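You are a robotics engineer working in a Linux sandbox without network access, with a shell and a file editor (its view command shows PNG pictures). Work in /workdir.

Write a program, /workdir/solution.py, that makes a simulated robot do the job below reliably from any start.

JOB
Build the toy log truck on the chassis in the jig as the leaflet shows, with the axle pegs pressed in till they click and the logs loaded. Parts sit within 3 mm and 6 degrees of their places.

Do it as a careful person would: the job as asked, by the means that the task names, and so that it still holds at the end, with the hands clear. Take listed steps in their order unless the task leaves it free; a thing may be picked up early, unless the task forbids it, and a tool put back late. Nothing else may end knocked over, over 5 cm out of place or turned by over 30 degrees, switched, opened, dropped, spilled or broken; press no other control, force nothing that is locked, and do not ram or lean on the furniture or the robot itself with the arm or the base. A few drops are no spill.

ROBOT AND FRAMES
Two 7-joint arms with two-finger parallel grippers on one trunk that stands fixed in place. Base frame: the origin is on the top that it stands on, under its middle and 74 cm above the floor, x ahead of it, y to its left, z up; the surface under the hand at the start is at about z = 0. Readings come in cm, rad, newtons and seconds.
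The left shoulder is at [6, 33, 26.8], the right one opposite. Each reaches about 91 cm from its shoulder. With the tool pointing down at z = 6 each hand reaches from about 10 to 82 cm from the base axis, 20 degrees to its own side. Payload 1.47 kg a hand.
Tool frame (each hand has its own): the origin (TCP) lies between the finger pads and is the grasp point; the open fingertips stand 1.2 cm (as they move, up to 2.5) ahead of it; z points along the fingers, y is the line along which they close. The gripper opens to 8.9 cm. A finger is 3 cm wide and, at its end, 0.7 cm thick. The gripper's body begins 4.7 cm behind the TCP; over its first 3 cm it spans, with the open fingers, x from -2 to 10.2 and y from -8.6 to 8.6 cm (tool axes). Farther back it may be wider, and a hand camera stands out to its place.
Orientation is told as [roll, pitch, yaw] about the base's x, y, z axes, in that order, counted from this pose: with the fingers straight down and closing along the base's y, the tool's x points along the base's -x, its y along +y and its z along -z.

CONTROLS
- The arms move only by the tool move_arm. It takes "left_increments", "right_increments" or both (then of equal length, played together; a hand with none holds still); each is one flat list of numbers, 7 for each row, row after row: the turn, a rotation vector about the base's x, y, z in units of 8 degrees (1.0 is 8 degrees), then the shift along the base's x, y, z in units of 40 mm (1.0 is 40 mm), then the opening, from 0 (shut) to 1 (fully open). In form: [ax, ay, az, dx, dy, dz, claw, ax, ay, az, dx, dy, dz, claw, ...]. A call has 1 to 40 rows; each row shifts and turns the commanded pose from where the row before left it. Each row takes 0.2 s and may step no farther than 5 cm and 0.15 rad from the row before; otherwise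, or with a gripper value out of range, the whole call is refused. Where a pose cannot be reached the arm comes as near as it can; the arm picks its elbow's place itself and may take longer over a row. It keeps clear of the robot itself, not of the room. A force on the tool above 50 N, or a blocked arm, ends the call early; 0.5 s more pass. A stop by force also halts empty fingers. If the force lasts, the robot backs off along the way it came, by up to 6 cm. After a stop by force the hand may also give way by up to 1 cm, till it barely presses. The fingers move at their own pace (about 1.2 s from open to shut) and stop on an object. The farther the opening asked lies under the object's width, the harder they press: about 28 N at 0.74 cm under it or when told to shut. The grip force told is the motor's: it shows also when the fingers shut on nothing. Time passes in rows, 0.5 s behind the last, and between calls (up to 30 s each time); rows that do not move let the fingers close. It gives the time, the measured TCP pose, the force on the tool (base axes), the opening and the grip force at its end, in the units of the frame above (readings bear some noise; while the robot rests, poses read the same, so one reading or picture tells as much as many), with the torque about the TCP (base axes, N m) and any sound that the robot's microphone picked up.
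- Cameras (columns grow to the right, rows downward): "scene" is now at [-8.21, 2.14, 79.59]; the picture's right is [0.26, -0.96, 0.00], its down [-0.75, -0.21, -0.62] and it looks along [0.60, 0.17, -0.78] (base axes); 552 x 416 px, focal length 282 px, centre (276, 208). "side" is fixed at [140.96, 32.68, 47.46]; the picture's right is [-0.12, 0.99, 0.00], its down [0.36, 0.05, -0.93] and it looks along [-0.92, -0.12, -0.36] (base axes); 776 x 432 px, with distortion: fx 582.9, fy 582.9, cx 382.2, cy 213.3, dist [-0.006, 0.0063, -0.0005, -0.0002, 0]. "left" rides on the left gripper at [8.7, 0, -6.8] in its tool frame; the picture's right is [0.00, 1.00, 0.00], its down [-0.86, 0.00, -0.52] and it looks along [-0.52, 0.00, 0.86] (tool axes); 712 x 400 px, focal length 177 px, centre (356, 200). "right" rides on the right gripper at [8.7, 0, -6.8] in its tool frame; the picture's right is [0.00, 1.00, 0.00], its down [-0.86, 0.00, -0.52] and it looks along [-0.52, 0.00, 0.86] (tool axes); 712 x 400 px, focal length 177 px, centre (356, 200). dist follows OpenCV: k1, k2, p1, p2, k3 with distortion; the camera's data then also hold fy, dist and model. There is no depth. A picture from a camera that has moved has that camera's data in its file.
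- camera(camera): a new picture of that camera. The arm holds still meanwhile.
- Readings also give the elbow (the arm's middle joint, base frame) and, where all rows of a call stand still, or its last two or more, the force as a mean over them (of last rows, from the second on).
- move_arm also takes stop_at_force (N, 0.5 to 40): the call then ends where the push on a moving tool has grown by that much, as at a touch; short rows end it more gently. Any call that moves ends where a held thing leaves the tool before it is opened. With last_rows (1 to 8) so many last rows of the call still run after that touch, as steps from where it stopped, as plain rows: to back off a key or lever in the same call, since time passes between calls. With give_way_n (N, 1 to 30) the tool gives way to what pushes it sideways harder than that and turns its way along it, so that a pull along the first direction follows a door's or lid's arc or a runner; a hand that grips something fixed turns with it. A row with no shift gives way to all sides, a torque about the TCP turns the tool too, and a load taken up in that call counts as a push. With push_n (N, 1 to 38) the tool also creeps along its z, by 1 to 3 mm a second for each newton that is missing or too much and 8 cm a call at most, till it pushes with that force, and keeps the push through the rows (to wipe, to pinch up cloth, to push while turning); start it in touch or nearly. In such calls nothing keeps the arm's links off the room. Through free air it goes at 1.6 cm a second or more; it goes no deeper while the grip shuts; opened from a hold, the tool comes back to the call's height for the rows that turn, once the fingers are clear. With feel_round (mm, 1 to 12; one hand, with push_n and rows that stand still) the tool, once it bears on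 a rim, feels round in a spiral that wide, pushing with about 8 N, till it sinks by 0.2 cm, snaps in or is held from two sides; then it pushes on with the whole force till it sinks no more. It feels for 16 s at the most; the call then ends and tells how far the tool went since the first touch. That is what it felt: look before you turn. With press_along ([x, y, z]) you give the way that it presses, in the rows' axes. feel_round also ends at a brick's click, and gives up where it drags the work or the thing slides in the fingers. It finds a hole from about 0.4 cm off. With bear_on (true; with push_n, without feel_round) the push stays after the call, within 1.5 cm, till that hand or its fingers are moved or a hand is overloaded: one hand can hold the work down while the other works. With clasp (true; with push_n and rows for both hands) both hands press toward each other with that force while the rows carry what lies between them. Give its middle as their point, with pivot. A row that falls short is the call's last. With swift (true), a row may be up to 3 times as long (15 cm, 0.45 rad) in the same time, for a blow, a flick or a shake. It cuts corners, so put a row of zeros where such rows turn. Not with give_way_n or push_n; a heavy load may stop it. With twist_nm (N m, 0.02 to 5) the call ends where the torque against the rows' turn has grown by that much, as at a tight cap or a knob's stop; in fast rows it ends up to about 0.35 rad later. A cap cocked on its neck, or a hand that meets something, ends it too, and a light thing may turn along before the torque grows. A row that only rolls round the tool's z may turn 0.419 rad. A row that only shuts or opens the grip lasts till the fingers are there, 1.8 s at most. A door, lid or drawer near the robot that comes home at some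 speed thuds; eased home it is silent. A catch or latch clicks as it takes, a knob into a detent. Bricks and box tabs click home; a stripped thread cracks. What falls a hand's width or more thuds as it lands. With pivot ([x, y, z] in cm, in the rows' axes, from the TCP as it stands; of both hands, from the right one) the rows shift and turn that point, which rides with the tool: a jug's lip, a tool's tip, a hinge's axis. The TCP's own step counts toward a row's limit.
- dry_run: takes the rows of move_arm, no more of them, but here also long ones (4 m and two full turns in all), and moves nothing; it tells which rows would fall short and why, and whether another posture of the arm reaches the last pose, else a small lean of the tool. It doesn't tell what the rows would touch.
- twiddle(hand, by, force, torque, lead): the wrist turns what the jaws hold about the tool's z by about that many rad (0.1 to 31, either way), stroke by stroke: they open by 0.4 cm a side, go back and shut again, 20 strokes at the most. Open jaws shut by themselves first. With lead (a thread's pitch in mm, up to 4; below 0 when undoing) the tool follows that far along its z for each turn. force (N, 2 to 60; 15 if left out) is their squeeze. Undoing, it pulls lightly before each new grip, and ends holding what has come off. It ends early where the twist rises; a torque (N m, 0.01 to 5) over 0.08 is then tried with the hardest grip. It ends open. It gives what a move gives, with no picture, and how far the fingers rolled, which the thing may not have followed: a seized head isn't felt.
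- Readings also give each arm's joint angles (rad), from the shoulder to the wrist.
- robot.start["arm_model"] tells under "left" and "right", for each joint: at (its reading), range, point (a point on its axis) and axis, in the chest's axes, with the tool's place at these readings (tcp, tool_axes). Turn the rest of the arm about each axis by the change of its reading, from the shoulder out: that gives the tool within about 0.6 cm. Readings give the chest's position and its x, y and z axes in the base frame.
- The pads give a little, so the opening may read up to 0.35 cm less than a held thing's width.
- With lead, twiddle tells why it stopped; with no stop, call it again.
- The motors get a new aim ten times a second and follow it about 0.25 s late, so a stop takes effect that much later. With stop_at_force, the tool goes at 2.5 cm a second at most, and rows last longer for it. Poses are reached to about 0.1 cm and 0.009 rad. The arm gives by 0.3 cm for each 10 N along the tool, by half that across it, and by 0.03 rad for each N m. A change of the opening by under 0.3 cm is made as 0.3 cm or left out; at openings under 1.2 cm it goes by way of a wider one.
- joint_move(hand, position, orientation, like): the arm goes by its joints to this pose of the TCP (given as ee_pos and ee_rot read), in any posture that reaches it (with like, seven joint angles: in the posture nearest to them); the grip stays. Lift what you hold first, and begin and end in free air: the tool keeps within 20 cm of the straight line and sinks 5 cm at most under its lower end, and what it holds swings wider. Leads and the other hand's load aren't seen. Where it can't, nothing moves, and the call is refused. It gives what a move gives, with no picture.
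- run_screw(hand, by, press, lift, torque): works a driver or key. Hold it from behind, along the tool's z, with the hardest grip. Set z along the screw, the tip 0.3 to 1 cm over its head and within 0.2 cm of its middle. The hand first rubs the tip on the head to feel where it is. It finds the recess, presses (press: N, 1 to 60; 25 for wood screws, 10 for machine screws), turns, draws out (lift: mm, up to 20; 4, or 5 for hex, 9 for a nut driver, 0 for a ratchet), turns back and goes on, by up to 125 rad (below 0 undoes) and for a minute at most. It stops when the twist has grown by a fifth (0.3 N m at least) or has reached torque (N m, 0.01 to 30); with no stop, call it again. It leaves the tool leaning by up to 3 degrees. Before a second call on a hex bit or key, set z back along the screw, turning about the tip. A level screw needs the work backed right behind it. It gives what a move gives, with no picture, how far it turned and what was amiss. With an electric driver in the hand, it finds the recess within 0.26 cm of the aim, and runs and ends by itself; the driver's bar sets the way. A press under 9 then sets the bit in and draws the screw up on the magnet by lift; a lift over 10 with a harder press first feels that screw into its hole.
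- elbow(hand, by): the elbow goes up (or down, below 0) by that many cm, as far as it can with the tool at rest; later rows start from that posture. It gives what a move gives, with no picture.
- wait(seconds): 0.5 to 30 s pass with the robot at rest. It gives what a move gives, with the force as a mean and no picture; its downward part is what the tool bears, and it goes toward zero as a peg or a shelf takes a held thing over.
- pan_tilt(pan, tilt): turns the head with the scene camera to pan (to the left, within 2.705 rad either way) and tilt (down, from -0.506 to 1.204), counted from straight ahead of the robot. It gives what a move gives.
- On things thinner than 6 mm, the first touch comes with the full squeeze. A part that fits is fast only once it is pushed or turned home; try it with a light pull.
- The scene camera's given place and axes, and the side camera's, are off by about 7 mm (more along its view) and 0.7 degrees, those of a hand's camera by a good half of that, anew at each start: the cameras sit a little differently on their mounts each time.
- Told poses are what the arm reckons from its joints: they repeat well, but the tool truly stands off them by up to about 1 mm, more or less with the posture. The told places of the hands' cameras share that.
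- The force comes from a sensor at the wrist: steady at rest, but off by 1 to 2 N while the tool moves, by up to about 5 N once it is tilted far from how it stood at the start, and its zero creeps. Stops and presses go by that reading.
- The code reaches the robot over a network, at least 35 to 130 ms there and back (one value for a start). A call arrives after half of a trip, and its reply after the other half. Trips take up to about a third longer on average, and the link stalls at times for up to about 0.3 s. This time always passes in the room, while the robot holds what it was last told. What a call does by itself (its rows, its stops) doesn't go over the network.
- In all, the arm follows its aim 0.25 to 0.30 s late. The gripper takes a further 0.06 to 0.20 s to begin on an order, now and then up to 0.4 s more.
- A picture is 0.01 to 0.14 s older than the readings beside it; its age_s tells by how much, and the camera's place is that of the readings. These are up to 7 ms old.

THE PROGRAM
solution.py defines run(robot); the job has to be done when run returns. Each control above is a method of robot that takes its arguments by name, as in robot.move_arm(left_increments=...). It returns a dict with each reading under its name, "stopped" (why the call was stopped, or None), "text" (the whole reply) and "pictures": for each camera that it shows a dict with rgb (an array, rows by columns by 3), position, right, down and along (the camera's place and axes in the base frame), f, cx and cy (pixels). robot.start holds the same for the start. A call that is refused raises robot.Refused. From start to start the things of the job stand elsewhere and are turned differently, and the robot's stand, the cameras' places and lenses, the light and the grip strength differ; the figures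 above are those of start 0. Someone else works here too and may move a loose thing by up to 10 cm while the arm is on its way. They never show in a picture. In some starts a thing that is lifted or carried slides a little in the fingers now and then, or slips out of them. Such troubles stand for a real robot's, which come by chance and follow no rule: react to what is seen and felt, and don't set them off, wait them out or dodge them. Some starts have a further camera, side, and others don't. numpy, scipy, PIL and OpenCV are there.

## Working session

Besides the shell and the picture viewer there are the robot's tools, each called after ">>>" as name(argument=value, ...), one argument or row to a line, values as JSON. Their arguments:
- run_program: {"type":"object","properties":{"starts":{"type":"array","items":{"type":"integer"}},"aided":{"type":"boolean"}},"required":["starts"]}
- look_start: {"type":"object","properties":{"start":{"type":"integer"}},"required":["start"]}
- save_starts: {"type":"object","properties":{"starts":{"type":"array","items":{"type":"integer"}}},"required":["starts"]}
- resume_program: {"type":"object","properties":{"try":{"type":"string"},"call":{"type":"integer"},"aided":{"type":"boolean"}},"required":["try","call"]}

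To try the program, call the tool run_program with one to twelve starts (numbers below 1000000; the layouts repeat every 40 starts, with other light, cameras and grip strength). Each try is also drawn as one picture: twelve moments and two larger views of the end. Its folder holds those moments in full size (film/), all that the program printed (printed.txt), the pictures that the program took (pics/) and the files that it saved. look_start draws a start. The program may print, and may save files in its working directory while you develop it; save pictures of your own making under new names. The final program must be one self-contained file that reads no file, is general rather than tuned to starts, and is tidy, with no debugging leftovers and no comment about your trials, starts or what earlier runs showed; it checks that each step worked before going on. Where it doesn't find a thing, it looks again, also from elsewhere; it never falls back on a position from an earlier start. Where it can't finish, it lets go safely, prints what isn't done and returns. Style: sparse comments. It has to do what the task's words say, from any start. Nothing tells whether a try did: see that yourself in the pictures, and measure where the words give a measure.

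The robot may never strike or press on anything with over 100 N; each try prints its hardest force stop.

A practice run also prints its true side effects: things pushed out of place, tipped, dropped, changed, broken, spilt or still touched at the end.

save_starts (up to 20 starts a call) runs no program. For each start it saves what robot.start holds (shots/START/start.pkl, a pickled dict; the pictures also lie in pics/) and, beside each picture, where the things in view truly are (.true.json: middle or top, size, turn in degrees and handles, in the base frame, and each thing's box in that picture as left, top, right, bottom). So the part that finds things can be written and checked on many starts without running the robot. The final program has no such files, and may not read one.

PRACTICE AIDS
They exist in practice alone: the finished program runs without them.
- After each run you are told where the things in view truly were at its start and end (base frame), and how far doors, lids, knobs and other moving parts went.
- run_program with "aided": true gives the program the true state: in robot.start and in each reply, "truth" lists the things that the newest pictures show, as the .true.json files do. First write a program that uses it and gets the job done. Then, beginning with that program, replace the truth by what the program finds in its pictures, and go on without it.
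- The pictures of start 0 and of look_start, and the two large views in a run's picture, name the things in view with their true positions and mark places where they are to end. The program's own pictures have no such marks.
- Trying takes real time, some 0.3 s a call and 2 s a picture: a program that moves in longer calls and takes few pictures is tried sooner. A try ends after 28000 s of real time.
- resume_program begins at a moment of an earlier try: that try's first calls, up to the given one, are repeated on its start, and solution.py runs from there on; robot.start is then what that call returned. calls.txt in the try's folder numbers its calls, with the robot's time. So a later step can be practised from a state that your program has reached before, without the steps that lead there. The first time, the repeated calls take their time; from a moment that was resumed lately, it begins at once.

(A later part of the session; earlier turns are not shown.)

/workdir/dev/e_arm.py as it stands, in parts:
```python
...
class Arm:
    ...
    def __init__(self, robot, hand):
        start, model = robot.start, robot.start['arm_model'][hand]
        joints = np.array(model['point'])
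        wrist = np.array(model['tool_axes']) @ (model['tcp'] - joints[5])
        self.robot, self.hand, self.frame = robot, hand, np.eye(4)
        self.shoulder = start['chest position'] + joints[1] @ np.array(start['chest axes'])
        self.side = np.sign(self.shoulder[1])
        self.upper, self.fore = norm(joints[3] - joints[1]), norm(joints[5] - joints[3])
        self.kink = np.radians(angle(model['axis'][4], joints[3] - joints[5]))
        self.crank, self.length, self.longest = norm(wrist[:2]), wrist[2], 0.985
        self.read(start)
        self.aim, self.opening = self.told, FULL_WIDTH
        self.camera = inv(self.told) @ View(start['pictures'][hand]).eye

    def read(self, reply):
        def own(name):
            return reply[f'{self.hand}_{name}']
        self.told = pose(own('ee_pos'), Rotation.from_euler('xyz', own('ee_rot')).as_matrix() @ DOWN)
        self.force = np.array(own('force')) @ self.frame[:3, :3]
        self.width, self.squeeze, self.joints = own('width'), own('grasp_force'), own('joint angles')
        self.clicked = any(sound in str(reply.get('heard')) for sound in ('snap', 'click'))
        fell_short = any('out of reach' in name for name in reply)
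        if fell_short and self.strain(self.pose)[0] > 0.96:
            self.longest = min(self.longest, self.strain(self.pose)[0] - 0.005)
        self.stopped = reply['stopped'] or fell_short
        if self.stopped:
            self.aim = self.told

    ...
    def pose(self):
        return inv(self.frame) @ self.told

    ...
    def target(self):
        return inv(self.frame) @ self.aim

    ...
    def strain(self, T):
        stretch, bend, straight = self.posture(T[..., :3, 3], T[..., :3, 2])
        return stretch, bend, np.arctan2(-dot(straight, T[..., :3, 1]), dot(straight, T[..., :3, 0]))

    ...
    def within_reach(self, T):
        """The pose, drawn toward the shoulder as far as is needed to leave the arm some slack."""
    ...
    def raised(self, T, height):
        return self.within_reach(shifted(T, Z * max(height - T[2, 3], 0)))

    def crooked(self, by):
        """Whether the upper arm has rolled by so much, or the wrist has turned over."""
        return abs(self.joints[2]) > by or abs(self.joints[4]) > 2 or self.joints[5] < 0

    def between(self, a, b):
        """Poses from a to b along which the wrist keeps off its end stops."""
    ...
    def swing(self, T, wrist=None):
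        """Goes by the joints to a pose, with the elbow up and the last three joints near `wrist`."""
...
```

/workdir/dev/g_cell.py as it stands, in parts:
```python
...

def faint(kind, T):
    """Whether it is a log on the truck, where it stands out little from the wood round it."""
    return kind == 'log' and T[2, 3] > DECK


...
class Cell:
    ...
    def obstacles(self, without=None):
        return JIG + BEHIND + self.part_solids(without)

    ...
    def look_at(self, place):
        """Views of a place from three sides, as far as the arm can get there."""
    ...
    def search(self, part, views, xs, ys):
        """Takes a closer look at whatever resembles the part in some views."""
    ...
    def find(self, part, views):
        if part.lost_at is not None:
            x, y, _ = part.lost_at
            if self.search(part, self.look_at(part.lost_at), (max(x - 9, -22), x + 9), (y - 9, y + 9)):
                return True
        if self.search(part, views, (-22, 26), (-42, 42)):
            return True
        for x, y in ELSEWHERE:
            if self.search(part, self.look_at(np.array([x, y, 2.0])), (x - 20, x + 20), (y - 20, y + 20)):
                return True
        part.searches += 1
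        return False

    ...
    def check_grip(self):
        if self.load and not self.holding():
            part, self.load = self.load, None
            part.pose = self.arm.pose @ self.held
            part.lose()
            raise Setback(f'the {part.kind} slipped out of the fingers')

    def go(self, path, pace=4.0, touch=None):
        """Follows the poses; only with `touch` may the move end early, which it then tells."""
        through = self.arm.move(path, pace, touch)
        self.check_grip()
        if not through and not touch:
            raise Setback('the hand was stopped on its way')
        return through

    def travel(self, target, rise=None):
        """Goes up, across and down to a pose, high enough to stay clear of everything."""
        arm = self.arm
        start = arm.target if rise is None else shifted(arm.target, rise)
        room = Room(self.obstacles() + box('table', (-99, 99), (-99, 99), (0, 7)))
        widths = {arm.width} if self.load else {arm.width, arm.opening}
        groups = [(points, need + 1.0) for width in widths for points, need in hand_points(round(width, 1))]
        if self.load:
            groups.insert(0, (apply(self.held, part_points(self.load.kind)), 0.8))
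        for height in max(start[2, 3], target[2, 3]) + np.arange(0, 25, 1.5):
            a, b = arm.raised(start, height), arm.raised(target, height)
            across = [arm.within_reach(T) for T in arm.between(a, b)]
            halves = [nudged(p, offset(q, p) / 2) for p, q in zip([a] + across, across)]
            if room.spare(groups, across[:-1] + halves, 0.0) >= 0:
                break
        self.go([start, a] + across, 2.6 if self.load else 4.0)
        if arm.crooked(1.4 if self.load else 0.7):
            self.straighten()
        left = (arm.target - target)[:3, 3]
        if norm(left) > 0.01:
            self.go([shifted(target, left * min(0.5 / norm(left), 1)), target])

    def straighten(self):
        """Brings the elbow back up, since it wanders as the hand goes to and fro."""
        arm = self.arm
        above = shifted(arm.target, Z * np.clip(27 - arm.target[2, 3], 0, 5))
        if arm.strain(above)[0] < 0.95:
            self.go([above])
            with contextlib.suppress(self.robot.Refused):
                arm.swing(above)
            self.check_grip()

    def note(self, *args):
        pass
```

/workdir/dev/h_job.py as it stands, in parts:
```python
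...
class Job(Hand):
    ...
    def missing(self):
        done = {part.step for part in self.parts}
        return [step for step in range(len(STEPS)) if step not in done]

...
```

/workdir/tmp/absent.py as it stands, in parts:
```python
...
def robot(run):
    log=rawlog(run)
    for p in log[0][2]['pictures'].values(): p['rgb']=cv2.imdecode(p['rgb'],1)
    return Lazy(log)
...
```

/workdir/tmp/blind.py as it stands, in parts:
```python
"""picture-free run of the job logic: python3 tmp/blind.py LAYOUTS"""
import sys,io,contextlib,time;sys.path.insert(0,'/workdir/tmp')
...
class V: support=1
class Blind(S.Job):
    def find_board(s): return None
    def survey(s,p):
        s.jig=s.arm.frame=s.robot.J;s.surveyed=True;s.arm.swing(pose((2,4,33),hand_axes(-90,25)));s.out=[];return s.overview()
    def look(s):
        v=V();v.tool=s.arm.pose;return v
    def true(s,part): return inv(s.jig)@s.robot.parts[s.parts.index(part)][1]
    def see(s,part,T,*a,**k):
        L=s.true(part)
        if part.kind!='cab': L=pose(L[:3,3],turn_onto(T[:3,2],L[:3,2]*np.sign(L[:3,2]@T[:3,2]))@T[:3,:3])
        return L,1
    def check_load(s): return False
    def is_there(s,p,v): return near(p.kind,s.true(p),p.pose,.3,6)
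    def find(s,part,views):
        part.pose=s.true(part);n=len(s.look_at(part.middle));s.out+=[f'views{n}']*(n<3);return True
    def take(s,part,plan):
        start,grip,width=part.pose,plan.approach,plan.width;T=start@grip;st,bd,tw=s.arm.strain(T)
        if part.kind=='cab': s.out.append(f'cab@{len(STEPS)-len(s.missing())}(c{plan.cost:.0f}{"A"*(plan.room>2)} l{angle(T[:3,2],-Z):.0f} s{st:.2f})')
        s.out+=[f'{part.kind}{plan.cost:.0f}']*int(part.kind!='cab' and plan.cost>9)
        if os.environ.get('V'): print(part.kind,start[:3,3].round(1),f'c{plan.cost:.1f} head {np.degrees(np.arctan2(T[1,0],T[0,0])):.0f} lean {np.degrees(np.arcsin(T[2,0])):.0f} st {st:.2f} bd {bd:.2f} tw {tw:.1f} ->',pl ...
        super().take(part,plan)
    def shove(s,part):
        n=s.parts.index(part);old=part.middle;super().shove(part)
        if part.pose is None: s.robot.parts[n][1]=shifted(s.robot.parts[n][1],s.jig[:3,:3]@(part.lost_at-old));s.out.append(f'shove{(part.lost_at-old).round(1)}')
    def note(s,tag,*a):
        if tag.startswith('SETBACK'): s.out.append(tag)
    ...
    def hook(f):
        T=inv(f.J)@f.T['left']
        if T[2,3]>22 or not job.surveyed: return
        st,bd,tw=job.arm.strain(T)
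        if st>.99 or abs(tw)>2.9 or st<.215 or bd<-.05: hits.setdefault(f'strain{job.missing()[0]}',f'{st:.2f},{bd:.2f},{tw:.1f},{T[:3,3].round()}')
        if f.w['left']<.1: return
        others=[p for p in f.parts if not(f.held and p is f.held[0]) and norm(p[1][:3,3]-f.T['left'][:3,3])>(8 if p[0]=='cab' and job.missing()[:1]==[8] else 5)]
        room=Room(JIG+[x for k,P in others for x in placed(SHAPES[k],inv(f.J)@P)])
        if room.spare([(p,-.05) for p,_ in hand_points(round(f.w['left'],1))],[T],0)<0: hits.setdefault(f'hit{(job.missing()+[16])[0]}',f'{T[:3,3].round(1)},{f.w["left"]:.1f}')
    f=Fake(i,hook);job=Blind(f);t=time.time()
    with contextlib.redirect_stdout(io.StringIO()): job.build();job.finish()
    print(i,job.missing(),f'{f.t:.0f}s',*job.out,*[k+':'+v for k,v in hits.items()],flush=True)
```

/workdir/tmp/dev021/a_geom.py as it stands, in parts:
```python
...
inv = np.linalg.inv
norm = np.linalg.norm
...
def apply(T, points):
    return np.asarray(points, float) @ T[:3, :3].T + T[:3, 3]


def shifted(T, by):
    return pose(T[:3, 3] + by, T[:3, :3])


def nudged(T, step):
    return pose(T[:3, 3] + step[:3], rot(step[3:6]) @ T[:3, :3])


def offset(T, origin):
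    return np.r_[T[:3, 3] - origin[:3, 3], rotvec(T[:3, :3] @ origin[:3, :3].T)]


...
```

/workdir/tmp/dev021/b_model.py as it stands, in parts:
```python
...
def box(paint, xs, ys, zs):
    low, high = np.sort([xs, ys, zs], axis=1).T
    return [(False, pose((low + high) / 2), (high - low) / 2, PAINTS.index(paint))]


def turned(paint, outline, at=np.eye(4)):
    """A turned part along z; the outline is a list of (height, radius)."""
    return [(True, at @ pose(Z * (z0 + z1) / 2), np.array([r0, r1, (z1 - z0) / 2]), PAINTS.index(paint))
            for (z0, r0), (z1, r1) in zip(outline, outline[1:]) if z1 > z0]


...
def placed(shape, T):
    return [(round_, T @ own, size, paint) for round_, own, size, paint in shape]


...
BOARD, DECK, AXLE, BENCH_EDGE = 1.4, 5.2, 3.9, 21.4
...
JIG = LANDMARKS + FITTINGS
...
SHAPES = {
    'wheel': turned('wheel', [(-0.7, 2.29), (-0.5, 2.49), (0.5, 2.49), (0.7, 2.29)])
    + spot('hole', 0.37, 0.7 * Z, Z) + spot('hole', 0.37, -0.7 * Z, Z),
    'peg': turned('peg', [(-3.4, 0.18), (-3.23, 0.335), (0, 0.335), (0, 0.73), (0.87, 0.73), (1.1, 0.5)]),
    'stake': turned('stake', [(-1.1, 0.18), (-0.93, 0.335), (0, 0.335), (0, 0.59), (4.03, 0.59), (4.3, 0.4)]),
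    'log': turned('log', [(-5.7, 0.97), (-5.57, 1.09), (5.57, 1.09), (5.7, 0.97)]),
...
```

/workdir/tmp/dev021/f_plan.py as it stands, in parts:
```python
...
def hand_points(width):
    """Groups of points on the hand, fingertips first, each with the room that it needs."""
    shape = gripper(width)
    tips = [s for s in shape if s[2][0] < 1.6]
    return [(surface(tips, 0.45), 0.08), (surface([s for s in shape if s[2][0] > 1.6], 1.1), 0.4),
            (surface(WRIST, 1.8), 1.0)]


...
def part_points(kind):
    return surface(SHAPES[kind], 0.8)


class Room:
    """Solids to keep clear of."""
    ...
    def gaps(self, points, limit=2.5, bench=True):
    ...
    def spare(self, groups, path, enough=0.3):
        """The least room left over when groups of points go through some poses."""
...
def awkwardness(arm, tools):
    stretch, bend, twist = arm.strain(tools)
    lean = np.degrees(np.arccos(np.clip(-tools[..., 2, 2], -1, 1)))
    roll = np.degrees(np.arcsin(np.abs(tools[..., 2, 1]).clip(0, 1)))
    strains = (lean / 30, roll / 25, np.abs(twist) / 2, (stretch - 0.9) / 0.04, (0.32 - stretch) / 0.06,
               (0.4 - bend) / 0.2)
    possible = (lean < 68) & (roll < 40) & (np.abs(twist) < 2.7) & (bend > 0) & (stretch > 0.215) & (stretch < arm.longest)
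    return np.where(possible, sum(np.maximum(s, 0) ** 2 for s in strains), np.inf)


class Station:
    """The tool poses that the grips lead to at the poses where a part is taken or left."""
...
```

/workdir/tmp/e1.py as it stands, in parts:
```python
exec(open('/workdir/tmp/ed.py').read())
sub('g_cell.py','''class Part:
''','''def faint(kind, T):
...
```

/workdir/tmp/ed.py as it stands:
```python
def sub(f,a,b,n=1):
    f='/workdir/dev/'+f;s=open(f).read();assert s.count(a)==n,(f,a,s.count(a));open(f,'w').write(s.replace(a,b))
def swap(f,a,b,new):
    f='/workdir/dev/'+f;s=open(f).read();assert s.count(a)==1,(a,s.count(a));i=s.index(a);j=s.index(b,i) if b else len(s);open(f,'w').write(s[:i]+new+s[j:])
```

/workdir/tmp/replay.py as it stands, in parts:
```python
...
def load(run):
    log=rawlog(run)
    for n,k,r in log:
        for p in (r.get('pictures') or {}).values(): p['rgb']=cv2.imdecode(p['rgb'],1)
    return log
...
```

```bash
cd /workdir && export OMP_NUM_THREADS=1 OPENBLAS_NUM_THREADS=1; python3 - <<'E'
exec(open('/workdir/tmp/ed.py').read())
swap('g_cell.py','    def travel(','    def note(','''    def travel(self, target, rise=None):
        """Goes up, across and down to a pose, high enough to stay clear of everything."""
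        arm = self.arm
        start = arm.target if rise is None else shifted(arm.target, rise)
        room = Room(self.obstacles() + layer(TALLEST))
        widths = {arm.width} if self.load else {arm.width, arm.opening}
        groups = [(points, need + 1.0) for width in widths for points, need in hand_points(round(width, 1))]
        if self.load:
            groups.insert(0, (apply(self.held, part_points(self.load.kind)), 0.8))
        for height in max(start[2, 3], target[2, 3]) + np.arange(0, 25, 1.5):
            ends = arm.raised(start, height), arm.raised(target, height)
            path = [ends[0]] + [arm.within_reach(T) for T in arm.between(*ends)]
            fine = [T for p, q in zip(path, path[1:]) for T in (p, nudged(p, offset(q, p) / 2))] + path[-1:]
            if room.spare(groups, fine[1:-1], 0.0) >= 0:
                break
        if self.load and all(part.pose is not None for part in self.parts):
            path = self.lowered(fine, groups, start[2, 3], target[2, 3])
        self.go([start] + path, 2.6 if self.load else 4.0)
        if arm.crooked(1.4 if self.load else 0.7):
            self.straighten()
        left = (arm.target - target)[:3, 3]
        if norm(left) > 0.01:
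            self.go([shifted(target, left * min(0.5 / norm(left), 1)), target])

    def lowered(self, path, groups, first, last):
        """A path between two heights, let down where there is room, so that a part that slips does not fall far."""
        solids = self.obstacles() + layer(BOARD + 2)
        for part in self.parts:
            if part.astray and part is not self.load:
                # A loose part may have been moved since it was seen.
                solids += turned('table', [(0, 15), (TALLEST, 15)], pose(part.middle * (1, 1, 0)))
        room, places = Room(solids), np.array(path)[:, :3, 3]
        drops = np.zeros(len(path))
        for i, T in enumerate(path):
            floor = first if i == 0 else last if T is path[-1] else min(first, last)
            for drop in np.arange(0.75, T[2, 3] - floor + 0.01, 0.75):
                if room.spare(groups, [shifted(T, -drop * Z)], 0.0) < 0:
                    break
                drops[i] = drop
        drops = (drops + np.maximum(norm(places[:, None] - places, axis=-1) - 2.5, 0)).min(1)
        return [shifted(T, -drop * Z) for T, drop in zip(path, drops)]

    def straighten(self):
        """Brings the elbow back up, since it wanders as the hand goes to and fro."""
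        arm = self.arm
        above = shifted(arm.target, Z * np.interp(arm.target[2, 3], (0, 12, 22, 27), (17, 5, 5, 0)))
        if arm.strain(above)[0] < 0.95:
            self.go([above])
            with contextlib.suppress(self.robot.Refused):
                arm.swing(above)
            self.check_grip()

''')
sub('g_cell.py','''

def faint(kind, T):''','''TALLEST = 7.0


def layer(height):
    return box('table', (-99, 99), (-99, 99), (0, height))


def faint(kind, T):''')
sub('e_arm.py','''        self.crank, self.length, self.longest = norm(wrist[:2]), wrist[2], 0.985
''','''        self.crank, self.length = norm(wrist[:2]), wrist[2]
        self.longest, self.dead_ends = 0.985, []
''')
sub('e_arm.py','''        if fell_short and self.strain(self.pose)[0] > 0.96:
            self.longest = min(self.longest, self.strain(self.pose)[0] - 0.005)
''','''        if fell_short and self.strain(self.pose)[0] > 0.96:
            self.longest = min(self.longest, self.strain(self.pose)[0] - 0.005)
        elif fell_short:
            self.dead_ends.append(self.pose)
''')
sub('f_plan.py','''    possible = (lean < 68) & (roll < 40) & (np.abs(twist) < 2.7) & (bend > 0) & (stretch > 0.215) & (stretch < arm.longest)
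''','''    possible = (lean < 68) & (roll < 40) & (np.abs(twist) < 2.7) & (bend > 0)
    possible &= (stretch > 0.215) & (stretch < arm.longest)
    for T in arm.dead_ends:
        possible &= norm((tools - T)[..., :3, :] / (0.25, 0.25, 0.25, 4), axis=(-2, -1)) > 1
''')
s=open('tmp/blind.py').read()
s=s.replace("""        if f.w['left']<.1: return
""","""        if f.w['left']<.1: return
        if f.held:
            P=inv(f.J)@f.held[0][1];pts=apply(P,part_points(f.held[0][0]));low.setdefault(f.held[0][0],[]).append(pts[:,2].min()-BOARD if moving[0] else np.nan)
            if moving[0] and Room(JIG+[x for p in f.parts if p is not f.held[0] for x in placed(SHAPES[p[0]],inv(f.J)@p[1])]).gaps(pts).min()<.3 and pts[:,2].min()>3.5 and norm(P[:2,3]-last[0][:2,3])>.3: hits.setdefault(f'load{job.missing()[0]}',f'{P[:3,3].round(1)}')
            last[0]=P
""").replace("    hits={}\n","    hits={};low={};last=[np.eye(4)]\n").replace("*job.out,*[","*[f'{k[0]}{np.nanmean(v):.1f}/{np.nanmax(v):.0f}' for k,v in low.items()],*job.out,*[").replace("class Blind(S.Job):\n","""moving=[0]
class Blind(S.Job):
    def travel(s,*a):
        moving[0]=1;super().travel(*a);moving[0]=0
    def lowered(s,path,*a): return path if os.environ.get('HIGH') else super().lowered(path,*a)
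""")
open('tmp/blind.py','w').write(s)
E
./mk.sh; (HIGH=1 timeout 500 python3 tmp/blind.py 0 11 24 2>&1 | tail -8) > tmp/o1 & timeout 500 python3 tmp/blind.py 0 11 24 2>&1 | tail -8; wait; cat tmp/o1
```

```text
0 [] 510s w3.6/6 p4.2/7 c4.4/7 s3.6/7 l5.6/10 cab@5(c5 l16 s0.96) cab@8(c3 l15 s0.91) log10
11 [] 500s w4.2/7 c5.1/7 p4.2/7 s3.6/7 l5.6/10 cab@3(c2 l15 s0.75) cab@8(c1 l15 s0.41) log10
24 [] 487s w3.2/6 p4.4/7 c4.2/6 s3.7/7 l5.4/10 cab@8(c6 l30 s0.93) log11
0 [] 523s w6.2/8 p5.7/7 c6.9/8 s6.3/7 l9.0/11 cab@5(c5 l16 s0.96) cab@8(c3 l15 s0.91) log10
11 [] 511s w6.2/8 c6.0/7 p5.7/7 s6.3/7 l9.0/11 cab@3(c2 l15 s0.75) cab@8(c1 l15 s0.41) log10
24 [] 497s w6.4/8 p5.7/7 c7.1/8 s6.2/7 l8.8/11 cab@8(c6 l30 s0.93) log11
```

```bash
cd /workdir && export OMP_NUM_THREADS=1 OPENBLAS_NUM_THREADS=1; python3 - <<'E'
exec(open('/workdir/tmp/ed.py').read())
sub('g_cell.py','''            if self.search(part, self.look_at(np.array([x, y, 2.0])), (x - 20, x + 20), (y - 20, y + 20)):
''','''            if self.search(part, self.look_at(np.array([x, y, 2.0])), (x - 20, min(x + 20, 26)), (y - 20, y + 20)):
''')
E
./mk.sh; (timeout 570 python3 tmp/blind.py $(seq 1 19) 2>&1 ) > tmp/o1 & timeout 570 python3 tmp/blind.py $(seq 20 39) > tmp/o2 2>&1; wait; cat tmp/o1 tmp/o2 | sed 's/ [wpcsl][0-9.]*\/[0-9]*//g; s/([^)]*)//g' | cut -c1-150
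```

```text
1 [] 467s cab@8 log10
2 [] 471s cab@8 log10
3 [] 471s cab@8
4 [] 501s cab@3 cab@8 log10
5 [] 474s cab@8
6 [] 532s cab@7 cab@8 log10
7 [] 462s cab@8
8 [] 470s cab@8 log10
9 [] 473s cab@8 log10
10 [] 500s cab@4 cab@8 log11
11 [] 500s cab@3 cab@8 log10
12 [] 461s cab@8
13 [] 496s cab@3 cab@8
14 [] 522s cab@3 cab@8 log11
15 [] 471s cab@8 log10
16 [] 479s cab@8 log10
17 [] 505s cab@4 cab@8 log10 hit4:[-12.7 -28.6   6.4],5.0
18 [] 508s cab@0 cab@8 log10
19 [] 510s cab@3 cab@8 log10
20 [] 480s cab@8 log11
21 [] 498s cab@8 cab@8 hit8:[5.5 8.  9.2],5.0
22 [] 507s cab@8 cab@8 log10
23 [] 499s cab@8 cab@8
24 [] 487s cab@8 log11
25 [] 465s cab@8 log11
26 [] 472s cab@8 log10
27 [] 498s cab@8 cab@8 log11
28 [] 503s cab@8 cab@8 log10
29 [] 468s cab@8
30 [] 487s cab@8 cab@8
31 [] 517s cab@5 cab@8 log10
32 [] 507s cab@0 cab@8 log10
33 [] 466s cab@8
34 [] 505s cab@8 cab@8
35 [] 465s cab@8
36 [] 524s cab@0 cab@8 log12
37 [] 470s cab@8 log10
38 [] 504s cab@3 cab@8 log10
39 [] 498s cab@0 cab@8
```

```bash
cd /workdir && export OMP_NUM_THREADS=1 OPENBLAS_NUM_THREADS=1; (HIGH=1 timeout 500 python3 tmp/blind.py 17 21 2>&1 | tail -8) > tmp/o1 & V=1 timeout 500 python3 tmp/blind.py 17 21 2>&1 | grep -E "cab|hit"; wait; cat tmp/o1; grep -hE "^(17|21) " tmp/bl_a.txt tmp/bl_b.txt
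```

```text
cab [  6.9 -24.7   1.4] c3.0 head -89 lean 15 st 0.95 bd 0.88 tw 0.6 -> [-14.5 -29.5   1.4] [-1.  0.  0.] [0.9  0.72 0.24]
cab [-14.5 -29.5   1.4] c3.0 head -90 lean 15 st 0.91 bd 0.74 tw 0.2 -> [6.2 0.  5.2] [1. 0. 0.] [ 0.78  1.19 -2.65]
17 [] 505s w4.0/7 c4.4/7 p3.7/4 s3.6/7 l5.6/10 cab@4(c3 l15 s0.95) cab@8(c3 l15 s0.91) log10 hit4:[-12.7 -28.6   6.4],5.0
cab [ 14.  -36.4   1.1] c18.4 head -64 lean 39 st 0.96 bd 0.38 tw -0.4 -> [ 8.  11.2  1.4] [1. 0. 0.] [ 0.82  1.62 -2.63]
cab [ 8.  11.2  1.4] c0.3 head -0 lean 0 st 0.59 bd 0.61 tw -0.6 -> [6.2 0.  5.2] [1. 0. 0.] [ 0.69  0.78 -0.8 ]
21 [] 498s w3.0/3 p4.0/7 c4.1/6 s3.8/7 l5.6/10 cab@8(c18A l41 s0.96) cab@8(c0 l0 s0.59) hit8:[5.5 8.  9.2],5.0
17 [] 518s w6.2/8 c6.9/8 p5.7/7 s6.3/7 l9.0/11 cab@4(c3 l15 s0.95) cab@8(c3 l15 s0.91) log10 hit4:[-12.7 -28.6   6.4],5.0
21 [] 511s w6.2/8 p5.7/7 c7.5/10 s6.5/8 l9.0/11 cab@8(c18A l41 s0.96) cab@8(c0 l0 s0.59) hit8:[5.5 8.  9.2],5.0
17 [] 510s cab@4(c3 l15 s0.95) cab@8(c3 l15 s0.91) log10 hit4:[-12.7 -28.6   6.4],5.0
21 [] 508s cab@8(c18A l41 s0.96) cab@8(c0 l0 s0.59) hit8:[5.5 8.  9.2],5.0
```

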